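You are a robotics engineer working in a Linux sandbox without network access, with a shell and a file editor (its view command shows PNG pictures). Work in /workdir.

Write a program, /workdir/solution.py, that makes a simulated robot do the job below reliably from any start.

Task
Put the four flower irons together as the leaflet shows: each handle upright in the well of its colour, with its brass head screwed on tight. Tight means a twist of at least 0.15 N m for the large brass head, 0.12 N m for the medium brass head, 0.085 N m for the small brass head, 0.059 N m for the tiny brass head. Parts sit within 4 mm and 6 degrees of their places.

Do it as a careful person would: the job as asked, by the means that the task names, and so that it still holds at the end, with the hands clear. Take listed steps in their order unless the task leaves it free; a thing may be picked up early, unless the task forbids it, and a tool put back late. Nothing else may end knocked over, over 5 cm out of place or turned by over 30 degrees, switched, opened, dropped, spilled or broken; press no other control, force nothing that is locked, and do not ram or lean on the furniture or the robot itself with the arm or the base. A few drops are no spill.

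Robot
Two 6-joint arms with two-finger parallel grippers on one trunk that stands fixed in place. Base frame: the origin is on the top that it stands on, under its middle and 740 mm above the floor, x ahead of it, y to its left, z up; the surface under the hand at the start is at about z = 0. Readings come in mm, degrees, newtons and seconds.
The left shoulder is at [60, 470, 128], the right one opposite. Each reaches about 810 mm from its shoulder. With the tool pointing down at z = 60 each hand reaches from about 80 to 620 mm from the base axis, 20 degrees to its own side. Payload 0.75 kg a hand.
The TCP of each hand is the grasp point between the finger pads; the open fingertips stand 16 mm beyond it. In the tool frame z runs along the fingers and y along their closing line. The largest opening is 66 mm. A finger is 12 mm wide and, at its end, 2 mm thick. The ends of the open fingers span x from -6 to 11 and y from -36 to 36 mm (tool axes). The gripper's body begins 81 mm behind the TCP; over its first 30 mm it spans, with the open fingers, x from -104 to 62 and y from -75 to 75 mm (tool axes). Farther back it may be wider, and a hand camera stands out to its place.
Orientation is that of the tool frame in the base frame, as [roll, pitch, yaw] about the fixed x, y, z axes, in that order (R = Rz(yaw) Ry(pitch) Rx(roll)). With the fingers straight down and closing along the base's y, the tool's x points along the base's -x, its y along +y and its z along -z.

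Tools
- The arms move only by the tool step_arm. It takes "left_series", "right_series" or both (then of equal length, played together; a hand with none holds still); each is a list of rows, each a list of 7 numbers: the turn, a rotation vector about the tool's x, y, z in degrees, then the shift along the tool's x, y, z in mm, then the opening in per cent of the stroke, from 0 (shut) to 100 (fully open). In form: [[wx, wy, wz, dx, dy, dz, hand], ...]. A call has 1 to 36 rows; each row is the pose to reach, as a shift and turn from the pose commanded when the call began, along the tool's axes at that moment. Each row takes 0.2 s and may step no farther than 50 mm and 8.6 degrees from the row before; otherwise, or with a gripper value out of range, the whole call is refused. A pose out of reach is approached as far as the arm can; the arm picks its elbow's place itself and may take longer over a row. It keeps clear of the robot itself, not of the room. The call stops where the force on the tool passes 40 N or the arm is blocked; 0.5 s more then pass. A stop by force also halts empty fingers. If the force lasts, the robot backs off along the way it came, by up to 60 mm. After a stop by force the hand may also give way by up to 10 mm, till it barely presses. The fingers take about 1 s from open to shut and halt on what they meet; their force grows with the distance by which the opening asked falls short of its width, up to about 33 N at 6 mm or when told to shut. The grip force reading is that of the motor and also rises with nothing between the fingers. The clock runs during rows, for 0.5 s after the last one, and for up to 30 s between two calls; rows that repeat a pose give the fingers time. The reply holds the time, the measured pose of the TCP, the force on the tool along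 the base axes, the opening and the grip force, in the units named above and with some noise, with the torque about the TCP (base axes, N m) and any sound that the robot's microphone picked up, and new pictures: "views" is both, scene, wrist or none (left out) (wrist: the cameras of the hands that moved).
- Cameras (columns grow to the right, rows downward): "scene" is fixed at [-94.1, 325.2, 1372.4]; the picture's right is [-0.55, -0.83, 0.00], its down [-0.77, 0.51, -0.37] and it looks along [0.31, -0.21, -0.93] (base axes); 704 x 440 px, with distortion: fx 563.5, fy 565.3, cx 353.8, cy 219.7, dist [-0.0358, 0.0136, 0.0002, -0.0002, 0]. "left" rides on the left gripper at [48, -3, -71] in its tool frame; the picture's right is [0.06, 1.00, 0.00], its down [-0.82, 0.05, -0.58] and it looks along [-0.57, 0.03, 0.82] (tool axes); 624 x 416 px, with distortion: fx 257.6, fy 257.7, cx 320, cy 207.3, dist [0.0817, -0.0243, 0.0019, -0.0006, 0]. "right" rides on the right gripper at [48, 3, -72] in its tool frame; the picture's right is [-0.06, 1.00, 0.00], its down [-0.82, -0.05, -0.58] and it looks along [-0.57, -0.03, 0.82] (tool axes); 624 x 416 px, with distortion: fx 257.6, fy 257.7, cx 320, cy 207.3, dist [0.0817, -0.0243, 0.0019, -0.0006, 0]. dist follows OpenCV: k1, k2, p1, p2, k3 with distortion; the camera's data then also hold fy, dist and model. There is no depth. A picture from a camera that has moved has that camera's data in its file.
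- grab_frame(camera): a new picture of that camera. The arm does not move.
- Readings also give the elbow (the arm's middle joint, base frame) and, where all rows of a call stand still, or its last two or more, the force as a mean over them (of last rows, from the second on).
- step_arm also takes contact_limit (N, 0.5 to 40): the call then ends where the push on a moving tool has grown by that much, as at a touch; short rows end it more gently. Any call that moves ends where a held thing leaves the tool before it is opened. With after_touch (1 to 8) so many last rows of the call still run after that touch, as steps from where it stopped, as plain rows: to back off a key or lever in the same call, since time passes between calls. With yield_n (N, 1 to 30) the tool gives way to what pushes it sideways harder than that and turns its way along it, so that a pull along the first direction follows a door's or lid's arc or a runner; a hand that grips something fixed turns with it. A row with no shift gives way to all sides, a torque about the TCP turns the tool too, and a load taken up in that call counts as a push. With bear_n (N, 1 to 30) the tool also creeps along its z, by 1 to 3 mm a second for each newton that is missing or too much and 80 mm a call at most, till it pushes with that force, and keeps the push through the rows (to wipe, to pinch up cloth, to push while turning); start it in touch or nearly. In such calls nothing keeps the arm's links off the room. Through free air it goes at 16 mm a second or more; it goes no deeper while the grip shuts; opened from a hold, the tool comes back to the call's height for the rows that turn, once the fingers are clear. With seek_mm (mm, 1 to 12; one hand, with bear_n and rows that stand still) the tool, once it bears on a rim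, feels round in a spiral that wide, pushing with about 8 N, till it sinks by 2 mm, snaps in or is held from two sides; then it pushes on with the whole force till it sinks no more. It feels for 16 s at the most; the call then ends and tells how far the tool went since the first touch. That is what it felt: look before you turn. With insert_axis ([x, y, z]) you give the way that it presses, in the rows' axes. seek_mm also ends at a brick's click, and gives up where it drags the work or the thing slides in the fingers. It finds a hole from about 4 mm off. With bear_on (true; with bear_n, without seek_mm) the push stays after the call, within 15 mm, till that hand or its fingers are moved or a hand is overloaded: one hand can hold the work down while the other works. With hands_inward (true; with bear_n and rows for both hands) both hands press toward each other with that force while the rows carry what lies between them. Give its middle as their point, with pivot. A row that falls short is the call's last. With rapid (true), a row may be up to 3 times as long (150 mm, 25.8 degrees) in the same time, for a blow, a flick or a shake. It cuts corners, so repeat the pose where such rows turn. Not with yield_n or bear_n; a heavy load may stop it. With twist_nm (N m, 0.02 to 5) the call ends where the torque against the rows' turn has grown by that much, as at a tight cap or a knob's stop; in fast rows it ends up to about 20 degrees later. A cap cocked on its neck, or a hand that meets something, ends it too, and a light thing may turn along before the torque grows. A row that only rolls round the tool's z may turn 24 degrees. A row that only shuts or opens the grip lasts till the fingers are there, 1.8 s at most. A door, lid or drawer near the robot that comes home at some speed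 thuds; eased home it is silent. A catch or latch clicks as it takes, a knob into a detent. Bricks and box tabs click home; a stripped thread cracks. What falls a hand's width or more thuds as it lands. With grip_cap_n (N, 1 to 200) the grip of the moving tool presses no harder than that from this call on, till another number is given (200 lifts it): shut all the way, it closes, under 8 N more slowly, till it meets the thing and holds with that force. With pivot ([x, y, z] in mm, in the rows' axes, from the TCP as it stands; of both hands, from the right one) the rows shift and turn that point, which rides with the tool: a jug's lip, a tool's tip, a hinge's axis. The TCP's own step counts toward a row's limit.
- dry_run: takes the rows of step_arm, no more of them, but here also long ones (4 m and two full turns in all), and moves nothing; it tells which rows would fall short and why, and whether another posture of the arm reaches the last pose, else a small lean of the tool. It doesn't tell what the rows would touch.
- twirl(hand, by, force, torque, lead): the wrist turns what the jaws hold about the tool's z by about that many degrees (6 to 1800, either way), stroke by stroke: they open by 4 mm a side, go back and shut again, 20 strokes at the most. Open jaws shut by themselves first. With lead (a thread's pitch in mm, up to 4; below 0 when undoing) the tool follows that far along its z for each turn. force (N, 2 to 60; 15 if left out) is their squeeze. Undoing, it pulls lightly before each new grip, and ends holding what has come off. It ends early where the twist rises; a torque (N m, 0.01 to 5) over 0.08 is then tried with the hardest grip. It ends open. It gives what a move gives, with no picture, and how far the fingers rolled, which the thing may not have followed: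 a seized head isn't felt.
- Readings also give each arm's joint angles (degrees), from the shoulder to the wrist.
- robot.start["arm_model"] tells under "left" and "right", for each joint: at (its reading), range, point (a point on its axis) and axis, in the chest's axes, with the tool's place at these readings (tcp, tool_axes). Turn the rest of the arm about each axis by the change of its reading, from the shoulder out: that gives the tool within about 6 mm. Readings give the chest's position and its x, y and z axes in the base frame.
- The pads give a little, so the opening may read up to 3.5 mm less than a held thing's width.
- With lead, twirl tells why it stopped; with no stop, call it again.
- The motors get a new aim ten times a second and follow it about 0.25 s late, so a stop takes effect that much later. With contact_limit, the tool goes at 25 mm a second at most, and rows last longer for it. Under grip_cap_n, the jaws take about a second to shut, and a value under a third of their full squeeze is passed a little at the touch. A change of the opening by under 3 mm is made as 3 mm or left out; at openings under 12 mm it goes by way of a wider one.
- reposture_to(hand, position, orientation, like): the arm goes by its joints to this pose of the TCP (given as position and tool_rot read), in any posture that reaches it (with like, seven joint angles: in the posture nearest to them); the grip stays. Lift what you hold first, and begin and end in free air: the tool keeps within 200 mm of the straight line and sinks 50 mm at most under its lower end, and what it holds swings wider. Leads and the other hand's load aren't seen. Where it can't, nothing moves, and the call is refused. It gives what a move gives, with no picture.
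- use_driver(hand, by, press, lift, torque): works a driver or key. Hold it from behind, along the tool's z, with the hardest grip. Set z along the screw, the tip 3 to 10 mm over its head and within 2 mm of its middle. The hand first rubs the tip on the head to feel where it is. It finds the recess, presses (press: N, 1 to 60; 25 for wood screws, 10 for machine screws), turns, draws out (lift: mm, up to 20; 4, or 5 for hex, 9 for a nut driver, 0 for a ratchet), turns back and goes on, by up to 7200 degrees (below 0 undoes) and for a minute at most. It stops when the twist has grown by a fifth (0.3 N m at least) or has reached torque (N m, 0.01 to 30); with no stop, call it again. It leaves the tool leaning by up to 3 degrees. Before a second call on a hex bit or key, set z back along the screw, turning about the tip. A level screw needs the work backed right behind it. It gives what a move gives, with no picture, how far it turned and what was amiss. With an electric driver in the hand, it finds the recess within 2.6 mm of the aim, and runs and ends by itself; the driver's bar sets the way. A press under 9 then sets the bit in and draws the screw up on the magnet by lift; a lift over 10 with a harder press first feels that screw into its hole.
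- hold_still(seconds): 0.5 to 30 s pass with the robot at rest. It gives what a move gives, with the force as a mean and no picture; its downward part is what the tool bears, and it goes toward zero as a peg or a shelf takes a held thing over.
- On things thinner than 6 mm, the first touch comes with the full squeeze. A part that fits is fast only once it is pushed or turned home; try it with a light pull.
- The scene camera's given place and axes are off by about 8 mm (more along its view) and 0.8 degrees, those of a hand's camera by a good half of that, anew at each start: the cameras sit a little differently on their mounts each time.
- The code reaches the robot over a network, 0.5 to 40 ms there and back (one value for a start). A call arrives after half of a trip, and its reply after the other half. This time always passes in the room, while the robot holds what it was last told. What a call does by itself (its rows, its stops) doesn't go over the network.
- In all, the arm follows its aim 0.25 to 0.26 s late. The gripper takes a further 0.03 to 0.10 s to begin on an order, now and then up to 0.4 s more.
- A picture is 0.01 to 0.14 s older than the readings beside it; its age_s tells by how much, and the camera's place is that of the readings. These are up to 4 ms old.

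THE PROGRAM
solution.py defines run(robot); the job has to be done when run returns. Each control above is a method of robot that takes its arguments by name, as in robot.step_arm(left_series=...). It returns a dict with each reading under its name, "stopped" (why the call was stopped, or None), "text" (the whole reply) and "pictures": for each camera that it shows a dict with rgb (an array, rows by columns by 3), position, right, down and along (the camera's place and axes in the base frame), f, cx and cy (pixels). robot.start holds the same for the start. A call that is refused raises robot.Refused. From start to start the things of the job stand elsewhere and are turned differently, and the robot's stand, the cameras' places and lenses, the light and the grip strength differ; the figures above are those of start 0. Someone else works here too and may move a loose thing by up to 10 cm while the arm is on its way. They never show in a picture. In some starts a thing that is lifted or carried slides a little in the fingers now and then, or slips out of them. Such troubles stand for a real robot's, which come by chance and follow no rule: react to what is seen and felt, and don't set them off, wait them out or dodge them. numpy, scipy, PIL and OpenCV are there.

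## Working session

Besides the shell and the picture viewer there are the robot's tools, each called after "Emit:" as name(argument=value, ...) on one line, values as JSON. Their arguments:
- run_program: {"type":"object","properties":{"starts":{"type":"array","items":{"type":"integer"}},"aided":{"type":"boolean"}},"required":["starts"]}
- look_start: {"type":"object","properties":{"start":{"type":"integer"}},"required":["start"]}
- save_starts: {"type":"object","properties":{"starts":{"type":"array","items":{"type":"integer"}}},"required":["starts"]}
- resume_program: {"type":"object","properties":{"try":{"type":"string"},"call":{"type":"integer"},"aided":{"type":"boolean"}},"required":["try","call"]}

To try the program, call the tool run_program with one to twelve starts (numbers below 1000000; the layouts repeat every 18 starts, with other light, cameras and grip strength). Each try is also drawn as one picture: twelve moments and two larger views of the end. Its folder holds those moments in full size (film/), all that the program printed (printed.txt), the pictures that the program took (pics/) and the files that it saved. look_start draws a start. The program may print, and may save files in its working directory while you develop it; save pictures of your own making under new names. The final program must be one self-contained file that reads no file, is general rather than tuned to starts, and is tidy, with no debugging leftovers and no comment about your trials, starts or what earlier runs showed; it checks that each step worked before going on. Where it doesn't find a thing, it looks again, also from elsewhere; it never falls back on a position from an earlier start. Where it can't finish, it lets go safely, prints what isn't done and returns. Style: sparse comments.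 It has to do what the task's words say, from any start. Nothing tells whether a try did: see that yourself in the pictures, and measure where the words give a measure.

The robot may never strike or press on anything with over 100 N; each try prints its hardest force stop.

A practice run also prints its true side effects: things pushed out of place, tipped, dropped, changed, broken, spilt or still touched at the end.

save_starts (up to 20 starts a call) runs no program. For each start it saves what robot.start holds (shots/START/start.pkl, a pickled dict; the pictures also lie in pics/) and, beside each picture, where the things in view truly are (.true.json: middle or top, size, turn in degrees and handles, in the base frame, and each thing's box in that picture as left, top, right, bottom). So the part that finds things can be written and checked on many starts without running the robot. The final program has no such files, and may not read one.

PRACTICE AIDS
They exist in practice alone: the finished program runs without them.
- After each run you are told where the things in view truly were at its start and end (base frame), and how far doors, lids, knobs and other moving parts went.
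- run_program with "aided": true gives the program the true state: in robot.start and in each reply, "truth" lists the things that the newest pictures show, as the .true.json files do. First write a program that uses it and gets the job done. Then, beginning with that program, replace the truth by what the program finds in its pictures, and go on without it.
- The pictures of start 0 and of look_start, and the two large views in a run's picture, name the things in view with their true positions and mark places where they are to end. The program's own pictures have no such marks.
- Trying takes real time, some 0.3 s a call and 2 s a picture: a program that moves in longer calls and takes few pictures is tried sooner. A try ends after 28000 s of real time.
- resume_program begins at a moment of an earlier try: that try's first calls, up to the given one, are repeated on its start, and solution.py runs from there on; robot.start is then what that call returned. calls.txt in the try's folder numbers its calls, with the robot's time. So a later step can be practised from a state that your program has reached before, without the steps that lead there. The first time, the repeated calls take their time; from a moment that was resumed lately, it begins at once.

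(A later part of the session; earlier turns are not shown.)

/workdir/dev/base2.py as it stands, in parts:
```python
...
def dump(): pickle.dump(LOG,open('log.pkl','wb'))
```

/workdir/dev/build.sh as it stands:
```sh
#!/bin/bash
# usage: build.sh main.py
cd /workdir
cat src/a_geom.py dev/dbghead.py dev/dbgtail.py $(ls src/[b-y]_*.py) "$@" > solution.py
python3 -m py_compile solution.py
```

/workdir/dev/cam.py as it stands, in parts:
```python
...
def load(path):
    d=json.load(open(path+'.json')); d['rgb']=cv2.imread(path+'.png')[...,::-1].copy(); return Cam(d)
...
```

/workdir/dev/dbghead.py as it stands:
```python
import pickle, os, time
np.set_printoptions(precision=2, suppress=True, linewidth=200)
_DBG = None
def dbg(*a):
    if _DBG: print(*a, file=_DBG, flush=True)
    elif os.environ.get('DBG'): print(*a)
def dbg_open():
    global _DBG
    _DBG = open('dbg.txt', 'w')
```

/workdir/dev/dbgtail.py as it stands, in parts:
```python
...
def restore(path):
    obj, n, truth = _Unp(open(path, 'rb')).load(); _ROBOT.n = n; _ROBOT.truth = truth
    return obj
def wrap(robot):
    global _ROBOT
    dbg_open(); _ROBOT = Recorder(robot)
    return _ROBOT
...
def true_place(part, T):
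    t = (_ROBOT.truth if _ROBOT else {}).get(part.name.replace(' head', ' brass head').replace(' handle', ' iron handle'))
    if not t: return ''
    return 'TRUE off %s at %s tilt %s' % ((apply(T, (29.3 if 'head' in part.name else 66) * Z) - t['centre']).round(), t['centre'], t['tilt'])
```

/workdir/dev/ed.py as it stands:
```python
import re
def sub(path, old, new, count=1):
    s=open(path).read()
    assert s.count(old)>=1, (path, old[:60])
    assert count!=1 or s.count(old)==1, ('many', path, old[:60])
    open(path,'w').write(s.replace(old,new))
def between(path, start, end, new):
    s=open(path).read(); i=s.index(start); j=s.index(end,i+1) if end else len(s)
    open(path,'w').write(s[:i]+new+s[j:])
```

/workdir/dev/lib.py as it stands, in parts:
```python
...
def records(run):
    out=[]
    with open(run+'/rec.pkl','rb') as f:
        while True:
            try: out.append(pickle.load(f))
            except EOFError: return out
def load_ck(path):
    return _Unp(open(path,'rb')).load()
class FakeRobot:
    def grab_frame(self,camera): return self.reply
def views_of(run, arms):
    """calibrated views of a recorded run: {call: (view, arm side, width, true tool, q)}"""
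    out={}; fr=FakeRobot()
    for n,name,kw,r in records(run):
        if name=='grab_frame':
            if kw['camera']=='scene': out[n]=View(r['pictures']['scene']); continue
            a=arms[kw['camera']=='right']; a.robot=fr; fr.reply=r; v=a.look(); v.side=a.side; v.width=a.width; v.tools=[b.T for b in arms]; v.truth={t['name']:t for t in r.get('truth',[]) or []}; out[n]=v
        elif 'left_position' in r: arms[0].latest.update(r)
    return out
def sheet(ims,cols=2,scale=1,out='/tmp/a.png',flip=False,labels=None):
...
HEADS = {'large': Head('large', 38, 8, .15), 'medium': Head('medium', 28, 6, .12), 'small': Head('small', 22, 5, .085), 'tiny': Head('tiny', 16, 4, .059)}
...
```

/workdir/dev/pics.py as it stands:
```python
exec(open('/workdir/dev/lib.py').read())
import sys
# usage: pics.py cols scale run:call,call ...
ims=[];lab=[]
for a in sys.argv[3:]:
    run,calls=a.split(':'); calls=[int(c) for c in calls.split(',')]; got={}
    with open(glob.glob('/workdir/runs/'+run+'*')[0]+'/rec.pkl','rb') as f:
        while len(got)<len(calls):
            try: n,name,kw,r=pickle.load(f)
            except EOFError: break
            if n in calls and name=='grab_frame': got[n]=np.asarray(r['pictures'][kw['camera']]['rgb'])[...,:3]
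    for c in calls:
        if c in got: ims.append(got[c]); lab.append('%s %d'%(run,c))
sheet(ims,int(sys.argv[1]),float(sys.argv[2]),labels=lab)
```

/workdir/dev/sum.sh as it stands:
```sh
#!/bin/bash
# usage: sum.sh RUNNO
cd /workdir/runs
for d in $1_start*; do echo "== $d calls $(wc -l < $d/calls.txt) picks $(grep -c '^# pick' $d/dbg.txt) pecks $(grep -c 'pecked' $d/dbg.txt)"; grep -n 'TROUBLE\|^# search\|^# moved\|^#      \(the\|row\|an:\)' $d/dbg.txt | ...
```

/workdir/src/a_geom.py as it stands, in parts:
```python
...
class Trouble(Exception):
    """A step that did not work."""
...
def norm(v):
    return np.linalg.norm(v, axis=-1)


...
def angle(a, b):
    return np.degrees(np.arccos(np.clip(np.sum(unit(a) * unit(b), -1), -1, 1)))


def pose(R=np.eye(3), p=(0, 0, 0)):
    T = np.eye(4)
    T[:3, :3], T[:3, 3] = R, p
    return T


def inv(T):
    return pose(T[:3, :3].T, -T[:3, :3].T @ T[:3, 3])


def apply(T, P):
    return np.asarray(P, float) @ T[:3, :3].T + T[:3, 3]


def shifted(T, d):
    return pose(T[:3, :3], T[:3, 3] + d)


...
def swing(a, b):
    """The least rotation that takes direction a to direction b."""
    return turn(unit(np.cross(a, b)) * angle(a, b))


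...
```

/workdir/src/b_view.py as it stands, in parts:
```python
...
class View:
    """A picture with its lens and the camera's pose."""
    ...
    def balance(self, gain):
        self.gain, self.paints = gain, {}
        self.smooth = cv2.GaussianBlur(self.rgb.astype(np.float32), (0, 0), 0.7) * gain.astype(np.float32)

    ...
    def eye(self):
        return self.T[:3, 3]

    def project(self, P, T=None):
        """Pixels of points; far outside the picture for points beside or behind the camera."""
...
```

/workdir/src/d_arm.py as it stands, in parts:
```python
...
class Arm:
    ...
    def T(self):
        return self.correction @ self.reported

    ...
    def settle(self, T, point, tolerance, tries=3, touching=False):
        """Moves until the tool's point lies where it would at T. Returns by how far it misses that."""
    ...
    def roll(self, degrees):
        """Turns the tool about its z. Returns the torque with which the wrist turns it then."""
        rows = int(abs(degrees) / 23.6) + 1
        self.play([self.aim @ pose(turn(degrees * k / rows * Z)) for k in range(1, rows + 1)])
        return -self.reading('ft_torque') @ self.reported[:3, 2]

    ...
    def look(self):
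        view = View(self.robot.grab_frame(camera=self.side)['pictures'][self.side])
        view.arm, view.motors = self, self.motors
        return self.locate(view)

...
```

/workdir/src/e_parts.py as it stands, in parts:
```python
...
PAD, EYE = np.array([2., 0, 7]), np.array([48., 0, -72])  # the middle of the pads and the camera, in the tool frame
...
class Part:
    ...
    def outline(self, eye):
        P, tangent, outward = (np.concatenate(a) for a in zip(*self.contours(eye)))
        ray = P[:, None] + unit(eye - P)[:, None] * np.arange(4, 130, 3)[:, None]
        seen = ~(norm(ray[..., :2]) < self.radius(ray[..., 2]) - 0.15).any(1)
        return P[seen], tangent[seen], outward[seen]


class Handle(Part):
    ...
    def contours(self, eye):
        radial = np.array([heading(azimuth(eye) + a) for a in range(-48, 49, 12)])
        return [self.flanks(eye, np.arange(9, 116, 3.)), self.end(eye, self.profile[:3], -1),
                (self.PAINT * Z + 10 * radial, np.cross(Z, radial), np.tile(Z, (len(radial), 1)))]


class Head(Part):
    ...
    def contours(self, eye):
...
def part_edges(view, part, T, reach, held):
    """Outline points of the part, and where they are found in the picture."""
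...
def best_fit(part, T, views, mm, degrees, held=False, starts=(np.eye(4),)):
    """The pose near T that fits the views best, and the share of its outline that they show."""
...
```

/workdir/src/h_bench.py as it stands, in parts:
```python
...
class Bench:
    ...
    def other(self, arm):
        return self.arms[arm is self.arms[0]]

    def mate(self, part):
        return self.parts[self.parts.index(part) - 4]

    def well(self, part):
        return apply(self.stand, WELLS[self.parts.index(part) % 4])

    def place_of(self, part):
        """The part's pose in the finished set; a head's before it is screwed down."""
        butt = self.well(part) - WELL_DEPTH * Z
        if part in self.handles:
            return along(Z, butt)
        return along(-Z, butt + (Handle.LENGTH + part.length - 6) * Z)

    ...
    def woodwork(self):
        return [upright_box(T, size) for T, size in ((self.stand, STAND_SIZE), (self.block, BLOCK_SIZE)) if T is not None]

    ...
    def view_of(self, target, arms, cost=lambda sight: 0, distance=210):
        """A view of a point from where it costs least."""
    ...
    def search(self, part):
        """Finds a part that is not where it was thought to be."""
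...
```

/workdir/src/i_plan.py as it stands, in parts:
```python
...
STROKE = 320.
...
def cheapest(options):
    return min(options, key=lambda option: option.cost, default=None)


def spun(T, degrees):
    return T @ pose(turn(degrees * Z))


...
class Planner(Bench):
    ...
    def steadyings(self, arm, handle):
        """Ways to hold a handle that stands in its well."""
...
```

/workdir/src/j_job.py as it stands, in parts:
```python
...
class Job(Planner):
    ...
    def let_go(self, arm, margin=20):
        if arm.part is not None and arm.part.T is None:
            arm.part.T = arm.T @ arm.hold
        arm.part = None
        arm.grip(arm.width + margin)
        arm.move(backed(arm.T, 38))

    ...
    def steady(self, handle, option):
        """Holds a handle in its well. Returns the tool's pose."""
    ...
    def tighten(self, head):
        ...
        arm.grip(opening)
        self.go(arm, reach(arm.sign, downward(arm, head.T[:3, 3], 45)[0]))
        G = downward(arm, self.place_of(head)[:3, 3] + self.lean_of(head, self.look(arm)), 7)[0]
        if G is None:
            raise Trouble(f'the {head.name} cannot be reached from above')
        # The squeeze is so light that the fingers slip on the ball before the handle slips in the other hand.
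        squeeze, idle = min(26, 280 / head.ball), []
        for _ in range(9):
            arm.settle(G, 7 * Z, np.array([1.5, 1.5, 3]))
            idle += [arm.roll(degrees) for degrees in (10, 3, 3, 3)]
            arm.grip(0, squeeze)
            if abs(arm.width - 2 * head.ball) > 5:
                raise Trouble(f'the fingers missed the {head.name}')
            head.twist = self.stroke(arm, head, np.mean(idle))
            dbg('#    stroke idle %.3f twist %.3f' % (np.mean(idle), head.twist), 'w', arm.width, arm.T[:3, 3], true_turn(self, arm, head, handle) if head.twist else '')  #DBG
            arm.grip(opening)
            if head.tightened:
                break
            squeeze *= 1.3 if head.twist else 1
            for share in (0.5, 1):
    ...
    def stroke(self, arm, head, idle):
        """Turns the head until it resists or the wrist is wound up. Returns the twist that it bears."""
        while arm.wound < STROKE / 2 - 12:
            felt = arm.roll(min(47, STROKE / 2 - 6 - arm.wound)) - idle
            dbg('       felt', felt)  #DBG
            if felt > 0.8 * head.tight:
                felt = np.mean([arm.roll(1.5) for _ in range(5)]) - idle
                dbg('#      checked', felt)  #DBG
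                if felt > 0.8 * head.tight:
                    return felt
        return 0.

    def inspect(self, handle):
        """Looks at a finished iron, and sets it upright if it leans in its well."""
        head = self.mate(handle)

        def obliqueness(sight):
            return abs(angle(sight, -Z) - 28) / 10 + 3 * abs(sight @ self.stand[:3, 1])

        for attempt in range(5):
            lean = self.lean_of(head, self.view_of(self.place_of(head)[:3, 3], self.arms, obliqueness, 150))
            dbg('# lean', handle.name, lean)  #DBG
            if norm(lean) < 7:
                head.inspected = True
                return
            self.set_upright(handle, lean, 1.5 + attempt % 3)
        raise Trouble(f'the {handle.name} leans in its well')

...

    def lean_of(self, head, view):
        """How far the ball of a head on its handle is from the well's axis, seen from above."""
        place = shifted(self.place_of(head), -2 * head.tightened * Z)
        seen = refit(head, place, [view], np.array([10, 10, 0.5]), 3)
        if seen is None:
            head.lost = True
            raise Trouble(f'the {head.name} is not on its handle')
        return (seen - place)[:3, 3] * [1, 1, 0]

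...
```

```bash
cd /workdir && dev/sum.sh 033 6; for s in 101 102 107 40; do echo "-- $s"; grep '^# lean\|^# confirm' runs/033_start$s/dbg.txt | cut -c1-120; done
```

```text
== 033_start101 calls 765 picks 10 pecks 5
962:# TROUBLE the small head has slipped out of the fingers 
965:# search small head [ 163.55 -318.63   20.  ]
== 033_start102 calls 762 picks 8 pecks 7
1469:# TROUBLE the right arm stopped in row 2 (right hand): the held thing left the tool 
== 033_start103 calls 694 picks 9 pecks 5
481:# TROUBLE the green handle has slipped out of the fingers 
484:# search green handle [228.07 409.88  20.  ]
== 033_start104 calls 749 picks 9 pecks 5
445:# TROUBLE the left arm stopped in row 2 (left hand): the held thing left the tool 
== 033_start105 calls 742 picks 9 pecks 8
1316:# TROUBLE the tiny head has turned in the fingers 
== 033_start106 calls 734 picks 11 pecks 5
222:# TROUBLE the large head has slipped out of the fingers 
225:# search large head [221.34 -66.95  20.  ]
256:# moved False [ -9.64 -11.52  -4.13   3.45  -2.19   0.24]
== 033_start107 calls 792 picks 9 pecks 4
149:# search small head None
958:# TROUBLE the blue handle has slipped out of the fingers 
961:# search blue handle [314.7  252.04  20.  ]
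== 033_start40 calls 675 picks 8 pecks 4
-- 101
# confirm red handle (array([-0.29,  2.32, -1.52]), np.float64(0.19709166886487936))
# confirm large head (array([ 2.65,  3.11, -0.38]), np.float64(6.423732809598796))
# lean red handle [ 0.39 -0.95 -0.  ]
# confirm green handle (array([ 1.1 ,  3.46, -1.69]), np.float64(0.3036752669150491))
# confirm medium head (array([-0.41,  2.99, -1.7 ]), np.float64(1.4130306787215623))
# lean green handle [ 1.57  0.54 -0.  ]
# confirm blue handle (array([ 1.17,  3.64, -1.15]), np.float64(0.6040582029115543))
# confirm small head (array([-0.17,  1.18, -0.56]), np.float64(1.388346819406036))
# lean blue handle [-3.61 -4.25 -0.  ]
# confirm yellow handle (array([ 1.68,  2.43, -0.16]), np.float64(1.498082444412418))
# confirm tiny head (array([ 0.25,  3.03, -4.05]), np.float64(3.3112613152492725))
# lean yellow handle [-0.15 -0.52 -0.  ]
# lean red handle [ 0.32 -1.02 -0.  ]
# lean green handle [ 1.2   0.46 -0.  ]
# lean blue handle [-2.76 -3.29 -0.  ]
-- 102
# confirm red handle (array([-1.38,  1.2 , -1.42]), np.float64(0.18141108252116783))
# confirm large head (array([-8.04,  3.39, -0.74]), np.float64(5.913525969868868))
# lean red handle [-10.18  -8.27  -0.  ]
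# lean red handle [-1.73 -4.77 -0.  ]
# confirm green handle (array([-1.12,  0.7 ,  0.46]), np.float64(1.4789138180008232))
# confirm medium head (array([-0.75,  5.08, -2.02]), np.float64(0.7332014412901514))
# lean green handle [ 0.06 -0.34 -0.  ]
# confirm blue handle (array([ 0.87,  0.36, -0.98]), np.float64(0.4384208172133029))
# confirm small head (array([ 4.18, -0.1 , -3.02]), np.float64(2.775856938873386))
# lean blue handle [ 1.07  0.72 -0.  ]
# confirm yellow handle (array([ 1.17,  1.01, -0.46]), np.float64(0.6999468134497192))
# confirm tiny head (array([ 0.59,  3.57, -2.45]), np.float64(0.6069244173159125))
# lean yellow handle [-0.8   0.85 -0.  ]
# lean red handle [-1.49 -4.32 -0.  ]
# lean green handle [ 0.27 -0.09 -0.  ]
# lean blue handle [ 1.18  0.52 -0.  ]
-- 107
# confirm red handle (array([-0.9 ,  2.78, -2.24]), np.float64(0.5083133250707762))
# confirm large head (array([-1.73,  2.3 , -1.35]), np.float64(7.409682592973955))
# lean red handle [-6.65 -6.27 -0.  ]
# lean red handle [ 2.32 -1.04 -0.  ]
# confirm green handle (array([ 0.39,  2.33, -2.49]), np.float64(0.23387696876293693))
# confirm medium head (array([ 0.09,  0.57, -2.46]), np.float64(1.6427005056368627))
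# lean green handle [ 1.36  0.2  -0.  ]
# confirm blue handle (array([-0.56, -3.39, -0.17]), np.float64(1.0742522077153196))
# confirm small head (array([ 2.1 ,  2.01, -2.97]), np.float64(2.5214775587289586))
# lean blue handle [ 1.23 -0.13 -0.  ]
# confirm yellow handle (array([ 1.31,  2.24, -1.64]), np.float64(0.826973863403992))
# confirm tiny head (array([ 1.42, -0.37, -1.96]), np.float64(2.6074127146492265))
# lean yellow handle [ 1.42 -1.04 -0.  ]
# lean red handle [ 1.78 -0.72 -0.  ]
# lean green handle [ 1.18  0.5  -0.  ]
# lean blue handle [-0.07  0.34 -0.  ]
-- 40
# confirm red handle (array([-1.18,  1.68, -0.35]), np.float64(1.2760991992329553))
# confirm large head (array([-0.68,  0.94, -0.91]), np.float64(3.1396771635162417))
# lean red handle [ 0.08 -0.46 -0.  ]
# confirm green handle (array([-0.92, -0.74,  0.11]), np.float64(0.6833130577397188))
# confirm medium head (array([ 0.86,  2.86, -2.23]), np.float64(1.7708695574075715))
# lean green handle [ 0.03  0.58 -0.  ]
# confirm blue handle (array([ 0.92, -0.78, -0.45]), np.float64(0.45157821867741116))
# confirm small head (array([ 0.01,  0.09, -2.23]), np.float64(1.3060438469108975))
# lean blue handle [ 1.05  1.14 -0.  ]
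# confirm yellow handle (array([ 1.61,  1.96, -0.25]), np.float64(1.0913166803412557))
# confirm tiny head (array([ 1.73,  2.8 , -3.32]), np.float64(1.9481974334720775))
# lean yellow handle [ 0.88 -0.37 -0.  ]
# lean red handle [ 0.3  -0.17 -0.  ]
# lean green handle [-0.63 -0.35 -0.  ]
# lean blue handle [-0.36  0.76 -0.  ]
```

```bash
cd /workdir && for s in 102 104; do echo "-- $s"; n=$(grep -n 'TROUBLE' runs/033_start$s/dbg.txt | head -1 | cut -d: -f1); sed -n "$((n-22)),$((n+14))p" runs/033_start$s/dbg.txt | cut -c1-210; done
```

```text
-- 102
   right 2 rows at [332.41 -74.36 208.17] lag [-3.68  1.76  0.94] F [-0.2  0.5  0. ] w 14.0 24.1 t 971.7  
       felt 0.024792822266034006
   right 1 rows at [332.99 -74.48 208.18] lag [-3.08  1.66  0.94] F [-1.6 -1.5 -0.4] w 14.0 24.2 t 972.5  
       felt 0.006242022375005721
#    stroke idle 0.063 twist 0.000 w 14.0 [332.99 -74.48 208.18] 
   right 3 rows at [334.3  -74.77 207.87] lag [-1.78  1.36  0.64] F [1.6 1.8 2.1] w 30.2 0.1 t 973.8  {'grip_cap_n': 200}
   right 7 rows at [334.31 -76.28 207.95] lag [-1.78 -0.14  0.74] F [0.7 2.3 1. ] w 30.2 0.0 t 975.8  
   right 7 rows at [334.54 -76.71 207.73] lag [-1.58 -0.54  0.54] F [-1.  -0.1 -0.3] w 30.2 0.1 t 977.7  
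   right 2 rows at [334.4  -77.37 208.92] lag [ 0.58 -2.16 -8.51] F [ 0.  -1.2 -2. ] w 30.2 0.0 t 978.6  
     settle [ 0.02 -0.79 -1.08]
   right 1 rows at [335.42 -76.41 212.14] lag [ 1.58 -1.16 -5.31] F [4.5 5.1 1.1] w 30.2 0.0 t 979.4  
   right 1 rows at [334.7  -76.48 212.26] lag [ 0.88 -1.26 -5.21] F [3.7 5.  1.6] w 30.2 0.0 t 980.1  
   right 1 rows at [334.3  -77.68 212.83] lag [ 0.48 -2.46 -4.61] F [-0.4 -0.2 -1.7] w 30.2 0.1 t 980.9  
   right 1 rows at [335.71 -75.68 212.77] lag [ 1.88 -0.46 -4.71] F [4.  7.2 2.8] w 30.2 0.1 t 981.7  
   right 3 rows at [335.31 -76.6  213.15] lag [ 1.48 -1.36 -4.31] F [0.6 0.  0. ] w 14.0 24.3 t 983.4  {'grip_cap_n': 26}
   right 2 rows at [335.92 -77.98 213.09] lag [ 2.08 -2.76 -4.31] F [ 0.9  0.7 -0.3] w 14.0 24.3 t 984.3  
       felt 0.011447409239450937
   right 2 rows at [335.31 -78.47 213.18] lag [ 1.48 -3.26 -4.21] F [-0.6 -2.8 -1. ] w 14.0 24.7 t 985.3  
       felt -0.011508591272320269
   right 2 rows at [334.31 -77.89 213.33] lag [ 0.48 -2.66 -4.11] F [-2.5 -4.1  0.3] w 14.0 23.9 t 986.2  
       felt -0.014836931778194742
   right 2 rows at [332.1  -75.28 213.44] lag [-1.72 -0.06 -4.01] F [0.7 1.7 1.6] w 0.0 0.7 t 987.8 stopped in row 2 (right hand): the held thing left the tool; the commanded pose is now the measured one 
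# TROUBLE the right arm stopped in row 2 (right hand): the held thing left the tool 
   right 3 rows at [332.39 -75.5  213.42] lag [ 0.3 -0.2  0. ] F [0.6 1.5 1.3] w 18.0 0.0 t 989.2  {'grip_cap_n': 200}
   right 3 rows at [332.13 -75.67 251.74] lag [-0.94 -1.81  0.37] F [-5.6 -6.9 -4.2] w 18.0 0.0 t 990.3  
   left 3 rows at [334.27 -74.67 112.12] lag [0. 0. 0.] F [-0.7  0.5  0.2] w 44.3 0.1 t 991.9  {'grip_cap_n': 200}
   left 3 rows at [292.92 -75.01 122.44] lag [ 2.06  0.49 -8.01] F [ 0.3 -9.2 -1.7] w 44.3 0.0 t 993.0  
   left 21 rows at [200.57 405.77 301.46] lag [0.7  5.75 0.56] F [-0.4 -1.   1.8] w 44.3 0.0 t 998.0  
   right 10 rows at [ 199.77 -401.1   299.71] lag [ 1.14 -0.2  -3.34] F [1.2 2.2 3.2] w 18.0 0.1 t 1000.7  
=== checkpoint step call 725
# tighten tiny head right cost 1.665655140803259 tool z [-0. -0. -1.]
# steady yellow handle left cost 1.910410584424566 tool z [ 0.95 -0.17 -0.26]
   left 3 rows at [200.86 404.94 300.67] lag [ 1.1   4.85 -0.04] F [0.8 1.2 2.5] w 48.2 0.1 t 1002.4  {'grip_cap_n': 200}
   left 21 rows at [261.75 -82.74 126.81] lag [-0.47  0.44  8.98] F [-0.4 -1.2  1. ] w 48.2 0.1 t 1007.2  
   [call 728 picture {'camera': 'left'}]
      refit yellow handle 10 shift [3.46 1.51 0.55] axis [ 1.34  1.64 -0.04] 58 0.98
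   left 8 rows at [331.29 -75.18 110.54] lag [-1.68  0.25  4.49] F [-0.5  6.2  1.1] w 48.2 0.1 t 1009.5  
-- 104
   left 7 rows at [283.81  73.43 223.43] lag [ 0.6  -0.72 -3.56] F [ 2.  -3.1  0.9] w 52.4 0.0 t 346.6  
   left 7 rows at [283.52  74.23 223.91] lag [ 0.3   0.08 -3.06] F [-1.3  2.1 -3.4] w 52.4 0.1 t 348.6  
   left 1 rows at [284.5   72.31 222.23] lag [1.51 3.54 0.32] F [-3.4  5.1 -2.9] w 52.4 0.1 t 349.3  
     settle [0.39 2.26 1.23]
   left 1 rows at [284.79  70.11 222.17] lag [2.05 2.82 1.42] F [-0.9  2.6 -1.2] w 52.4 0.0 t 350.0  
     settle [0.72 0.01 1.17]
   left 1 rows at [284.29  70.13 222.16] lag [1.55 2.82 1.42] F [-3.   5.2 -1.5] w 52.4 0.1 t 350.8  
   left 1 rows at [284.38  69.62 222.16] lag [1.65 2.32 1.42] F [-0.2  2.  -0.5] w 52.4 0.1 t 351.5  
   left 1 rows at [283.88  69.62 221.76] lag [1.15 2.32 1.02] F [-2.7  5.7 -2.8] w 52.4 0.0 t 352.2  
   left 1 rows at [284.47  68.73 221.76] lag [1.75 1.42 1.02] F [-0.8  2.7 -0.3] w 52.4 0.1 t 353.0  
   left 3 rows at [283.47  68.73 221.87] lag [0.75 1.42 1.12] F [-0.9  2.1  1.4] w 37.3 12.4 t 355.1  {'grip_cap_n': 14.736842105263158}
   left 2 rows at [283.27  68.82 221.56] lag [0.55 1.52 0.82] F [-0.9  0.9  2.5] w 37.3 11.7 t 356.1  
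       felt 0.03885121459905255
   left 2 rows at [283.98  69.53 221.24] lag [1.25 2.22 0.52] F [-3.5  5.5  1. ] w 37.3 12.6 t 357.1  
       felt 0.051240895753950064
   left 2 rows at [285.9   71.23 221.32] lag [3.15 3.92 0.62] F [-0.2  3.9  0.4] w 37.3 12.0 t 358.0  
       felt 0.029976807522866994
   left 2 rows at [288.93  73.02 221.21] lag [6.15 5.72 0.52] F [-0.5  6.4  0.4] w 36.2 12.4 t 359.5  
       felt 0.10380457643776014
   left 2 rows at [294.9   75.6  222.31] lag [12.05  8.32  1.62] F [3.8 3.1 6.2] w 24.8 7.8 t 361.4  
       felt -0.06065398759954097
   left 2 rows at [302.24  73.15 223.61] lag [19.35  5.92  2.82] F [-0.1  0.6 -0.6] w 0.0 26.0 t 363.1 stopped in row 2 (left hand): the held thing left the tool; the commanded pose is now the measured one 
# TROUBLE the left arm stopped in row 2 (left hand): the held thing left the tool 
   left 3 rows at [302.54  73.35 223.61] lag [0.3 0.2 0. ] F [-0.1  0.3  0.8] w 18.0 0.1 t 364.5  {'grip_cap_n': 200}
   left 3 rows at [300.59  76.39 260.88] lag [-0.46  2.79  0.83] F [-3.9  7.4 -3.3] w 18.0 0.0 t 365.6  
   right 3 rows at [287.    64.7  111.24] lag [ 0.  -0.1  0. ] F [ 0.   0.1 -0.3] w 44.1 0.0 t 367.1  {'grip_cap_n': 200}
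   right 3 rows at [311.34  36.51 119.83] lag [ 0.04  1.91 -7.47] F [ 4.6  5.  -2.5] w 44.1 0.1 t 368.3  
   left 27 rows at [198.54 400.78 304.19] lag [ 0.18  0.47 -0.17] F [ 2.2 -0.7  2.6] w 18.0 0.1 t 374.3  
   right 21 rows at [ 195.13 -404.45  299.7 ] lag [-0.61 -1.46 -0.19] F [1.6 0.9 2.6] w 44.1 0.0 t 379.0  
=== checkpoint step call 219
# tighten large head left cost 1.1601586683035445 tool z [-0.  0. -1.]
# steady red handle right cost 1.6729728419302463 tool z [ 0.74  0.62 -0.26]
   right 3 rows at [ 194.52 -406.25  299.33] lag [-1.21 -3.36 -0.59] F [1.5 0.1 1.8] w 48.1 0.1 t 380.9  {'grip_cap_n': 200}
   right 24 rows at [236.02  48.88 116.88] lag [ 0.78 -2.54  2.56] F [ 0.  -5.2  1.6] w 48.1 0.0 t 386.4  
   [call 222 picture {'camera': 'right'}]
      refit red handle 10 shift [-2.59  1.27  0.24] axis [-1.67  2.78 -0.09] 55 0.96
   right 5 rows at [278.73  63.37 112.2 ] lag [-1.28 -2.82  2.39] F [-1.1 -3.8  1.4] w 48.1 0.0 t 388.0  
```

```bash
cd /workdir && export OMP_NUM_THREADS=1 && cat > /tmp/e.py <<'E'
exec(open('/workdir/dev/ed.py').read())
p='src/j_job.py'
between(p,"    def inspect(self, handle):","    def lean_of(",'''    def view_from_above(self, head, arms):
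        def obliqueness(sight):
            return abs(angle(sight, -Z) - 24) / 10 + 3 * abs(sight @ self.stand[:3, 1])

        return self.view_of(self.place_of(head)[:3, 3], arms, obliqueness, 150)

    def inspect(self, handle):
        """Looks at a finished iron, and sets it upright if it leans in its well."""
        head = self.mate(handle)
        for _ in range(4):
            lean = self.lean_of(head, self.view_from_above(head, self.arms))
            dbg('# lean', handle.name, lean, true_place(head, shifted(self.place_of(head), lean)))  #DBG
            if norm(lean) < 3:
                head.inspected = True
                return
            self.set_upright(handle)
        raise Trouble(f'the {handle.name} leans in its well')

    def set_upright(self, handle):
        """Tips a leaning iron back until the other hand's camera sees its ball over the well."""
        holding = cheapest(option for arm in self.arms for option in self.steadyings(arm, handle))
        if holding is None:
            raise Trouble(f'the {handle.name} cannot be reached')
        arm, watcher = holding.arm, self.other(holding.arm)
        self.steady(handle, holding)
        view = self.view_from_above(self.mate(handle), [watcher])
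        for _ in range(6):
            lean = self.lean_of(self.mate(handle), view)
            dbg('#    tipping', lean, true_place(self.mate(handle), shifted(self.place_of(self.mate(handle)), lean)))  #DBG
            if norm(lean) < 1.5:
                break
            R = swing(lean + 190 * Z, Z) @ arm.T[:3, :3]
            arm.settle(pose(R, apply(arm.T, PAD) - 0.5 * lean - R @ PAD), PAD, np.array([0.8, 0.8, 3]), 2, True)
            view = self.look(watcher)
        self.let_go(arm)

''')
sub(p,"""            arm.settle(G, 7 * Z, np.array([1.5, 1.5, 3]))
            idle += [arm.roll(degrees) for degrees in (10, 3, 3, 3)]
""","""            idle += [arm.roll(degrees) for degrees in (10, 3, 3, 3)]
            arm.settle(spun(G, 19), 7 * Z, np.array([1.5, 1.5, 2.5]))
""")
sub(p,'''        """Turns the head until it resists or the wrist is wound up. Returns the twist that it bears."""
        while arm.wound < STROKE / 2 - 12:
''','''        """Turns the head until it resists, the fingers stray or the wrist is wound up. Returns the twist borne."""
        start, width = arm.T, arm.width
        while arm.wound < STROKE / 2 - 12 and norm((arm.T - start)[:2, 3]) < 6 and arm.width > width - 1.5:
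''')
E
python3 /tmp/e.py; for s in 033_start102 033_start101 033_start107; do grep -n 'checkpoint step\|^# lean' runs/$s/dbg.txt | grep -B1 'lean' | tr '\n' ' ' | cut -c1-700; echo; done; cat /tmp/res.py
```

```text
450:=== checkpoint step call 226 455:# lean red handle [-10.18  -8.27  -0.  ] 475:# lean red handle [-1.73 -4.77 -0.  ] -- 779:=== checkpoint step call 391 783:# lean green handle [ 0.06 -0.34 -0.  ] -- 1075:=== checkpoint step call 541 1079:# lean blue handle [ 1.07  0.72 -0.  ] -- 1516:=== checkpoint step call 752 1520:# lean yellow handle [-0.8   0.85 -0.  ] -- 1522:=== checkpoint step call 754 1527:# lean red handle [-1.49 -4.32 -0.  ] -- 1529:=== checkpoint step call 756 1534:# lean green handle [ 0.27 -0.09 -0.  ] -- 1536:=== checkpoint step call 759 1540:# lean blue handle [ 1.18  0.52 -0.  ] 

466:=== checkpoint step call 221 470:# lean red handle [ 0.39 -0.95 -0.  ] -- 824:=== checkpoint step call 407 828:# lean green handle [ 1.57  0.54 -0.  ] -- 1202:=== checkpoint step call 586 1206:# lean blue handle [-3.61 -4.25 -0.  ] -- 1546:=== checkpoint step call 755 1550:# lean yellow handle [-0.15 -0.52 -0.  ] -- 1552:=== checkpoint step call 757 1556:# lean red handle [ 0.32 -1.02 -0.  ] -- 1558:=== checkpoint step call 759 1563:# lean green handle [ 1.2   0.46 -0.  ] -- 1565:=== checkpoint step call 762 1569:# lean blue handle [-2.76 -3.29 -0.  ] 

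584:=== checkpoint step call 287 589:# lean red handle [-6.65 -6.27 -0.  ] 609:# lean red handle [ 2.32 -1.04 -0.  ] -- 937:=== checkpoint step call 458 941:# lean green handle [ 1.36  0.2  -0.  ] -- 1261:=== checkpoint step call 623 1265:# lean blue handle [ 1.23 -0.13 -0.  ] -- 1600:=== checkpoint step call 782 1604:# lean yellow handle [ 1.42 -1.04 -0.  ] -- 1606:=== checkpoint step call 784 1610:# lean red handle [ 1.78 -0.72 -0.  ] -- 1612:=== checkpoint step call 786 1617:# lean green handle [ 1.18  0.5  -0.  ] -- 1619:=== checkpoint step call 789 1623:# lean blue handle [-0.07  0.34 -0.  ] 



def run(robot):
    robot = wrap(robot)
    job = restore('/workdir/runs/030_start27/ck_step_396.pkl')
    job.persist(2, job.assemble, job.handles[1])
```

```bash
cd /workdir && cat > dev/res.sh <<'E'
#!/bin/bash
# usage: res.sh RUN CALL 'python statements using job'
cat > /tmp/res.py <<X


def run(robot):
    robot = wrap(robot)
    job = restore('/workdir/runs/$1/ck_step_$2.pkl')
    $3
X
/workdir/dev/build.sh /tmp/res.py
E
chmod +x dev/res.sh; dev/res.sh 033_start102 226 'job.persist(2, job.assemble, job.handles[0])'
```

```text
(no output)
```

Emit:
resume_program(try="033_start102", call=226, aided=true)

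```text
start 102: the program ran to its end; ended at 373 s after 10 calls; force stops 0; side effects: none; picture: runs/034_start102/film.png
truly, at the start (base frame, mm): red iron handle middle [336.0, 343.0, 22.0], turned -58.0 degrees; green iron handle middle [273.0, 445.0, 22.0], turned -58.0 degrees; blue iron handle middle [368.0, 292.0, 22.0], turned -58.0 degrees; yellow iron handle middle [305.0, 394.0, 22.0], turned -58.0 degrees; large brass head middle [157.0, -141.0, 13.0], turned -30.0 degrees; medium brass head middle [312.0, -305.0, 10.0], turned 164.0 degrees; small brass head middle [429.0, 41.0, 8.0], turned -141.0 degrees; tiny brass head middle [426.0, -238.0, 45.0], turned -89.0 degrees; drilled block middle [426.0, -208.0, 21.0], turned -89.0 degrees; leaflet middle [610.0, 7.0, 133.0], turned -89.0 degrees; handle rest middle [320.0, 369.0, 7.0], turned -58.0 degrees
truly, at the end (base frame, mm): red iron handle middle [330.0, 117.0, 76.0], turned 134.0 degrees; green iron handle middle [273.0, 445.0, 22.0], turned -58.0 degrees; blue iron handle middle [368.0, 292.0, 22.0], turned -58.0 degrees; yellow iron handle middle [305.0, 394.0, 22.0], turned -58.0 degrees; large brass head middle [323.0, 112.0, 182.0], turned -83.0 degrees; medium brass head middle [312.0, -305.0, 10.0], turned 164.0 degrees; small brass head middle [429.0, 41.0, 8.0], turned -141.0 degrees; tiny brass head middle [426.0, -238.0, 45.0], turned -89.0 degrees; leaflet middle [610.0, 7.0, 133.0], turned -89.0 degrees; handle rest middle [320.0, 369.0, 7.0], turned -58.0 degrees; drilled block middle [426.0, -208.0, 21.0], turned -89.0 degrees
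Trouble: the large head is not on its handle
Trouble: the large head is not on its handle
```

```bash
cd /workdir && export OMP_NUM_THREADS=1 && cut -c1-200 runs/034_start102/dbg.txt; python3 dev/pics.py 2 1 034_start102:$(grep -o 'call [0-9]* picture' runs/034_start102/dbg.txt | cut -d' ' -f2 | paste -sd,)
```

```text
=== checkpoint step call 226
   left 7 rows at [324.63 122.91 284.16] lag [ 2.69 -2.37 -7.66] F [ 3.9 -3.7  1.5] w 52.2 0.1 t 357.6  
   [call 228 picture {'camera': 'left'}]
      refit large head 10 shift [-2.88 -0.14  0.  ] axis [-0.    0.99  0.01] 5 0.1
      refit large head 26 shift [-10.18  -8.31  -0.44] axis [3.45 1.08 0.11] 21 0.38
# TROUBLE the large head is not on its handle 
   left 8 rows at [198.67 401.55 303.14] lag [ 2.94 -0.38  1.71] F [ 1.2 -1.1  1.7] w 52.2 0.1 t 359.9  
   right 22 rows at [ 195.64 -402.51  304.72] lag [-1.73 -1.38  3.02] F [1.2 1.1 2.4] w 43.9 0.0 t 364.9  
=== checkpoint step call 230
# search large head [327.92 124.28 213.26]
   left 12 rows at [283.65 213.06 277.6 ] lag [-0.66  3.12  1.89] F [0.1 0.3 2.6] w 52.2 0.0 t 367.9  
   [call 232 picture {'camera': 'left'}]
   left 12 rows at [274.53 121.49 252.82] lag [ 1.17  2.08 -4.27] F [-0.1  4.3 -1.6] w 52.2 0.0 t 371.1  
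   [call 234 picture {'camera': 'left'}]
      refit large head 10 shift [-15.77   6.08   3.27] axis [2.89 2.3  0.12] 14 0.2
      refit large head 26 shift [ -8.27 -14.09  -5.77] axis [ 6.26 -4.57  0.53] 40 0.54
      refit large head 10 shift [-7.81 -8.85 -4.38] axis [10.89  1.95  1.08] 69 0.96
#   verify large head [327.69 106.8  208.23] [ 0.11 -0.08 -0.99] shares 0.54 0.96 apart [-0.46 -5.24 -1.39] skew 0.0 TRUE off [ 8. -8. -3.] at [323.0, 112.0, 182.0] tilt 5
      refit large head 10 shift [-2.44  2.68  1.63] axis [-5.37  4.   -0.51] 107 0.74
=== checkpoint step call 234
   left 7 rows at [322.98 124.12 287.28] lag [-2.7   0.09 -2.05] F [-3.8  3.7 -3.6] w 52.2 0.2 t 373.3  
   [call 236 picture {'camera': 'left'}]
      refit large head 10 shift [-3.03 -0.56  0.  ] axis [ 0.02 -0.36  0.  ] 5 0.1
      refit large head 26 shift [-10.16  -8.63  -0.45] axis [2.62 0.53 0.06] 19 0.35
# TROUBLE the large head is not on its handle 
```

View /tmp/a.png

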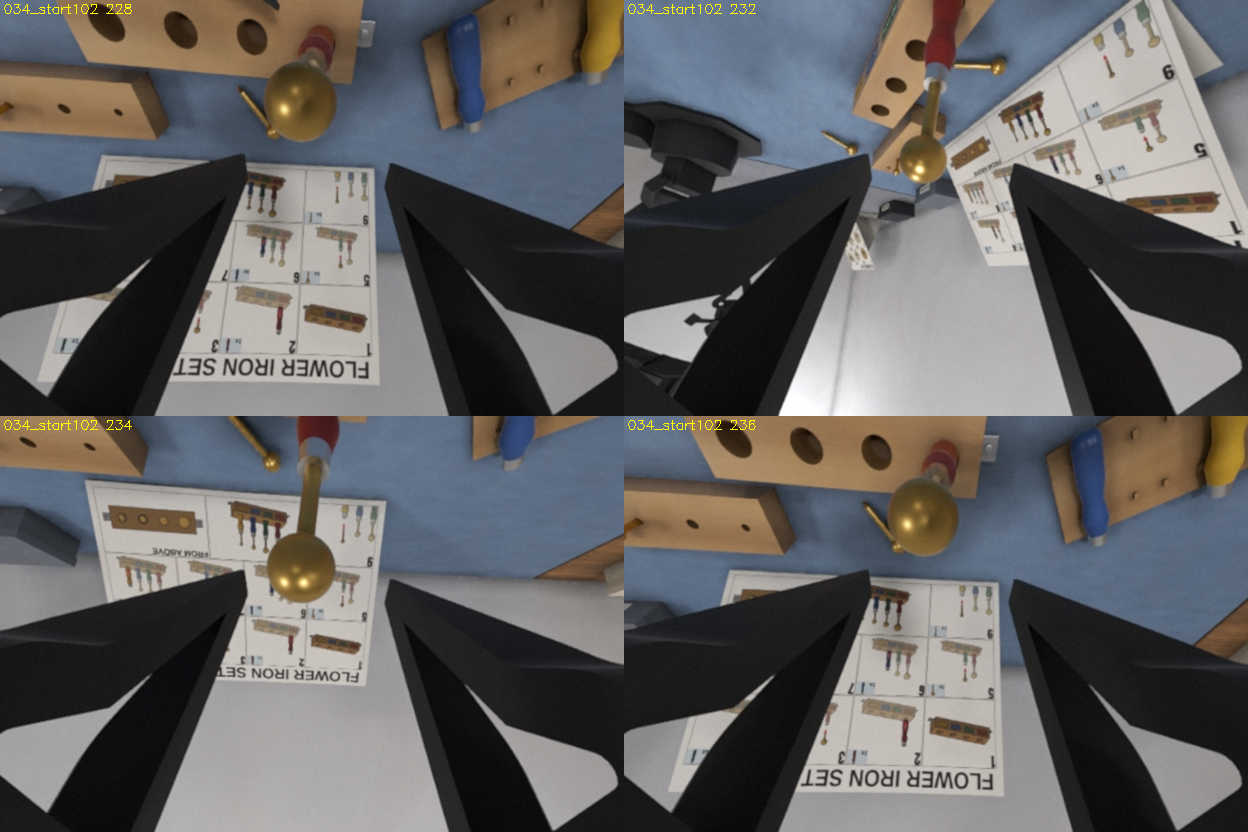

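```bash
cd /workdir && export OMP_NUM_THREADS=1 && cat > /tmp/t3.py <<'E'
exec(open('/workdir/dev/lib.py').read())
job,n,_=load_ck('/workdir/runs/033_start102/ck_step_226.pkl')
V=views_of('/workdir/runs/034_start102',job.arms)
head=job.heads[0]; ims=[]
for c in sorted(V):
    v=V[c]; v.boxes=job.woodwork()
    place=shifted(job.place_of(head),-2*Z)
    for mm in ([10,10,.5],[10,10,5]):
        T,s=best_fit(head,place,[v],np.array(mm),3); print(c,mm,(T-place)[:3,3],T[:3,2],s, v.eye)
    T,s=best_fit(head,place,[v],np.array([10,10,.5]),3)
    P,found,nn,cnt=part_edges(v,head,T,2,False)
    sc=5; im=cv2.resize(v.rgb,None,fx=sc,fy=sc,interpolation=cv2.INTER_CUBIC)
    Pm,_,_=head.outline(apply(inv(T),v.eye)); uv=v.project(apply(T,Pm))
    for p in uv: cv2.circle(im,tuple(np.round((p+.5)*sc-.5).astype(int)),2,(0,255,255),-1)
    for p in found: cv2.circle(im,tuple(np.round((p+.5)*sc-.5).astype(int)),2,(255,0,255),-1)
    cc=(uv.min(0)+uv.max(0))/2*sc
    ims.append(cv2.getRectSubPix(im,(620,620),tuple(cc.astype(float))))
sheet(ims,2,1)
E
python3 /tmp/t3.py
```

```text
228 [10, 10, 0.5] [-10.18  -8.31  -0.44] [ 0.06  0.02 -1.  ] 0.375 [265.83 121.8  346.04]
228 [10, 10, 5] [-8.48 -8.77 -5.01] [ 0.01  0.   -1.  ] 0.625 [265.83 121.8  346.04]
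232 [10, 10, 0.5] [-11.66  -8.34  -0.4 ] [ 0.09  0.   -1.  ] 0.5205479452054794 [242.72 283.7  303.3 ]
232 [10, 10, 5] [ -8.22 -14.15  -3.78] [ 0.07  0.   -1.  ] 0.6164383561643836 [242.72 283.7  303.3 ]
234 [10, 10, 0.5] [-9.05 -8.81 -1.59] [ 0.1   0.04 -0.99] 0.9594594594594594 [192.74 120.52 276.03]
234 [10, 10, 5] [-7.53 -8.86 -2.5 ] [ 0.09  0.04 -0.99] 0.9594594594594594 [192.74 120.52 276.03]
236 [10, 10, 0.5] [-10.16  -8.63  -0.45] [ 0.05  0.01 -1.  ] 0.35185185185185186 [264.13 123.33 348.85]
236 [10, 10, 5] [-8.36 -9.09 -4.98] [ 0.01  0.   -1.  ] 0.5625 [264.13 123.33 348.85]
```

View /tmp/a.png

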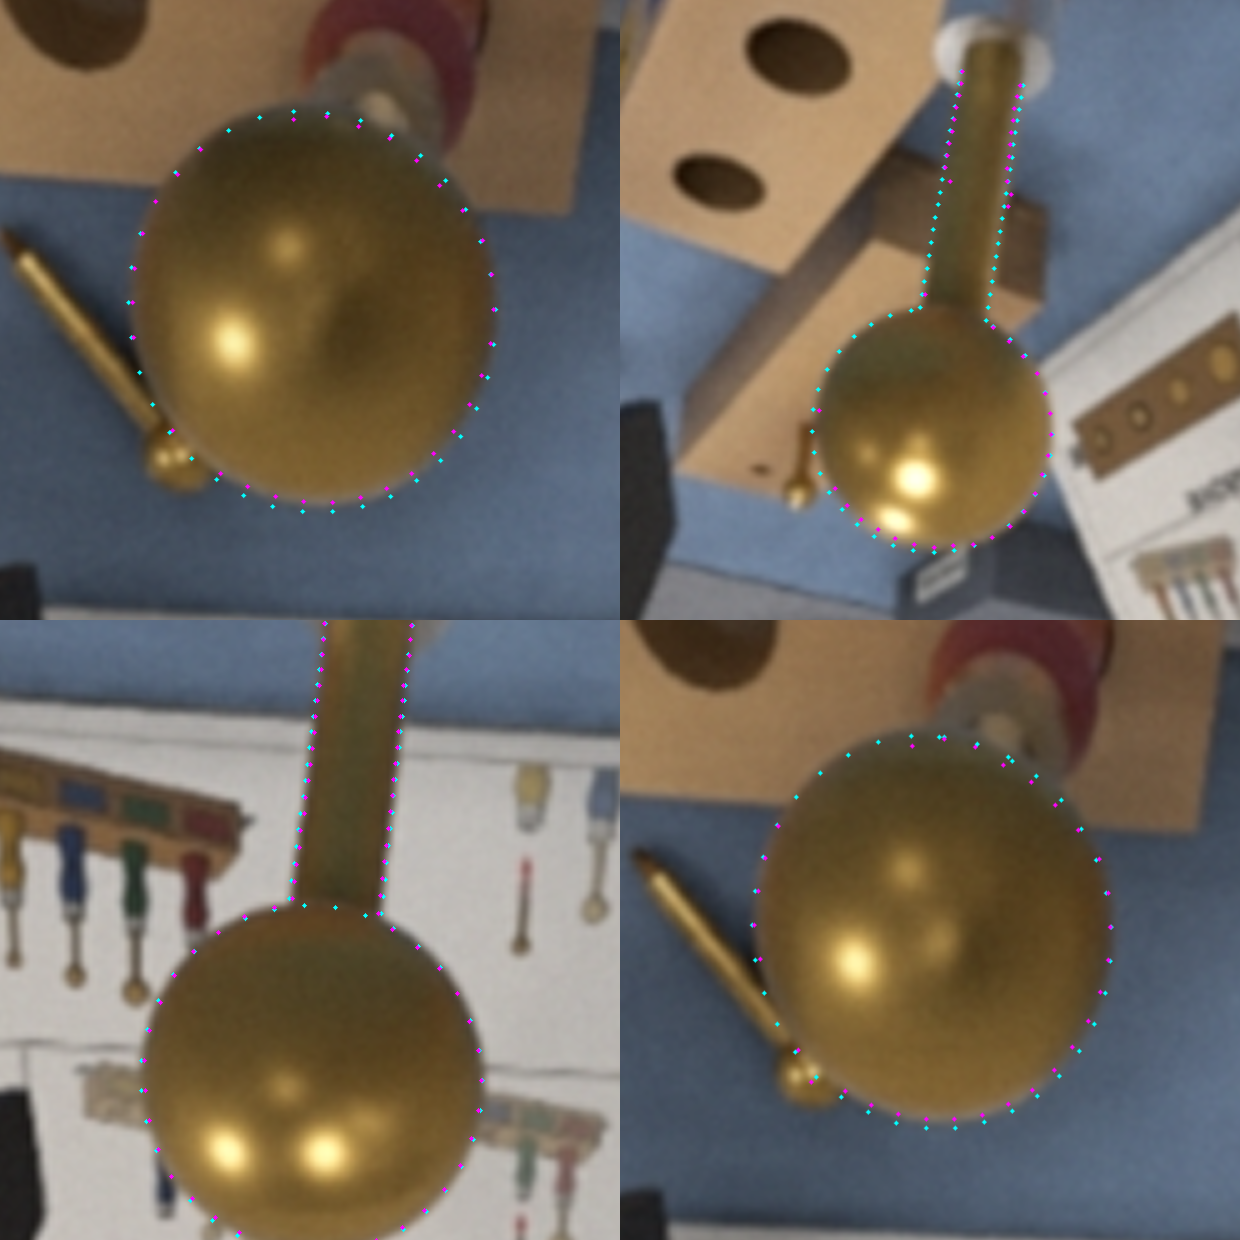

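```bash
cd /workdir && export OMP_NUM_THREADS=1 && cat > /tmp/mk.py <<'E'
exec(open('/workdir/dev/lib.py').read())
import re
out=[]
for run in sorted(glob.glob('/workdir/runs/03[023]_start*')):
    cks=sorted(glob.glob(run+'/ck_step_*.pkl'),key=lambda p:int(p.split('_')[-1][:-4]))
    if not cks: continue
    job,n,_=load_ck(cks[0])
    want={}; last=None; tight=None
    for l in open(run+'/dbg.txt'):
        m=re.search(r'call (\d+) picture',l)
        if m:
            last=int(m.group(1))
            if tight:
                tight[1]+=1
                if tight[1]==2: want[last]=(tight[0],'tighten'); tight=None
        if l.startswith('# lean'): want[last]=(['red','green','blue','yellow'].index(l.split()[2]),'inspect')
        if l.startswith('# tighten'): tight=[['large','medium','small','tiny'].index(l.split()[2]),0]
    fr=FakeRobot(); arms=job.arms
    with open(run+'/rec.pkl','rb') as f:
        while True:
            try: c,name,kw,r=pickle.load(f)
            except EOFError: break
            if name=='grab_frame':
                if c in want:
                    a=arms[kw['camera']=='right']; a.robot=fr; fr.reply=r; v=a.look(); k,kind=want[c]; head=job.heads[k]
                    t={t['name']:t for t in r.get('truth',[])}
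                    out.append((run[-12:],c,k,kind,r['pictures'][kw['camera']],v.T,v.gain,shifted(job.place_of(head),-2*Z*(kind=='inspect')),t.get(head.name.replace(' ',' brass ')),t.get(job.handles[k].name.replace(' ',' iron '))))
            elif 'left_position' in r: arms[0].latest.update(r)
print(len(out)); pickle.dump(out,open('/tmp/leanviews.pkl','wb'))
E
python3 /tmp/mk.py; cat > /tmp/t4.py <<'E'
exec(open('/workdir/dev/lib.py').read())
D=pickle.load(open('/tmp/leanviews.pkl','rb'))
H=list(HEADS.values())
def ballonly(h):
    b=copy.copy(h); b.contours=lambda eye: h.contours(eye)[:1]; return b
res={}
for run,c,k,kind,pic,T,gain,place,th,tg in D:
    v=View(pic); v.balance(gain); v.T=T
    if not th or not tg: continue
    a,b=np.array(th['centre']),np.array(tg['centre']); true=(a-b)[:2]*(place[2,3]-10)/(a[2]-b[2])
    for name,part,mm in (('now',H[k],[10,10,.5]),('free',H[k],[10,10,5]),('ball',ballonly(H[k]),[10,10,5]),('ball10',ballonly(H[k]),[10,10,10])):
        M,s=best_fit(part,place,[v],np.array(mm),3)
        p=v.eye+(M[:3,3]-v.eye)*(place[2,3]-v.eye[2])/(M[2,3]-v.eye[2])
        res.setdefault((kind,name),[]).append((s,*((p-place[:3,3])[:2]-true),M[2,3]-place[2,3],k,run,c))
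for key,r in res.items():
    A=np.array([x[:5] for x in r]); e=norm(A[:,1:3])
    print(key,len(A),'share pct',np.percentile(A[:,0],[0,2,10,50]),'err pct',np.percentile(e,[50,90,98,100]),'mean',A[:,1:3].mean(0),'dz',[A[A[:,4]==k,3].mean().round(1) for k in range(4)])
    print('    worst',[(x[5],x[6],round(x[0],2)) for x in sorted(r)[:3]])
E
python3 /tmp/t4.py
```

```text
228
('tighten', 'now') 82 share pct [0.44 0.52 0.62 0.77] err pct [1.6  2.8  3.12 3.83] mean [0.25 0.16] dz [np.float64(-0.4), np.float64(-0.4), np.float64(-0.4), np.float64(-0.3)]
    worst [('033_start107', 383, np.float64(0.44)), ('/032_start34', 131, np.float64(0.5)), ('033_start106', 497, np.float64(0.53))]
('tighten', 'free') 82 share pct [0.49 0.64 0.7  0.82] err pct [1.51 2.81 3.36 3.76] mean [0.26 0.21] dz [np.float64(-1.7), np.float64(-3.0), np.float64(-4.1), np.float64(-3.4)]
    worst [('/033_start40', 590, np.float64(0.49)), ('033_start106', 497, np.float64(0.64)), ('/030_start28', 286, np.float64(0.64))]
('tighten', 'ball') 82 share pct [0.   0.6  0.75 0.89] err pct [1.58 2.89 3.69 3.83] mean [0.22 0.16] dz [np.float64(-1.7), np.float64(-2.7), np.float64(-4.4), np.float64(-3.7)]
    worst [('/032_start35', 282, 0), ('/033_start40', 590, np.float64(0.52)), ('/032_start41', 130, np.float64(0.66))]
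('tighten', 'ball10') 82 share pct [0.   0.62 0.75 0.89] err pct [1.58 2.89 3.69 3.83] mean [0.22 0.16] dz [np.float64(-1.7), np.float64(-2.8), np.float64(-4.7), np.float64(-3.9)]
    worst [('/032_start35', 282, 0), ('/033_start40', 590, np.float64(0.55)), ('/032_start41', 130, np.float64(0.66))]
('inspect', 'now') 146 share pct [0.54 0.61 0.7  0.92] err pct [1.49 2.83 3.26 3.73] mean [-0.09  0.04] dz [np.float64(-0.6), np.float64(-0.5), np.float64(-0.5), np.float64(-0.3)]
    worst [('033_start107', 289, np.float64(0.54)), ('033_start102', 240, np.float64(0.57)), ('/030_start30', 663, np.float64(0.6))]
('inspect', 'free') 146 share pct [0.62 0.75 0.82 0.94] err pct [1.46 2.9  3.23 3.59] mean [-0.14  0.08] dz [np.float64(-3.8), np.float64(-3.1), np.float64(-4.3), np.float64(-4.1)]
    worst [('/030_start30', 663, np.float64(0.62)), ('033_start102', 228, np.float64(0.67)), ('/032_start41', 205, np.float64(0.73))]
('inspect', 'ball') 146 share pct [0.39 0.64 0.86 0.92] err pct [1.47 2.93 3.31 3.58] mean [-0.17  0.08] dz [np.float64(-4.1), np.float64(-3.7), np.float64(-4.8), np.float64(-6.9)]
    worst [('/030_start27', 739, np.float64(0.39)), ('/030_start27', 764, np.float64(0.5)), ('/030_start27', 425, np.float64(0.61))]
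('inspect', 'ball10') 146 share pct [0.   0.   0.86 0.92] err pct [ 1.47  2.93 19.5  19.5 ] mean [-0.47 -0.24] dz [np.float64(-4.2), np.float64(-3.4), np.float64(-5.0), np.float64(-7.5)]
    worst [('/030_start27', 425, 0), ('/030_start27', 739, 0), ('/030_start27', 751, 0)]
```

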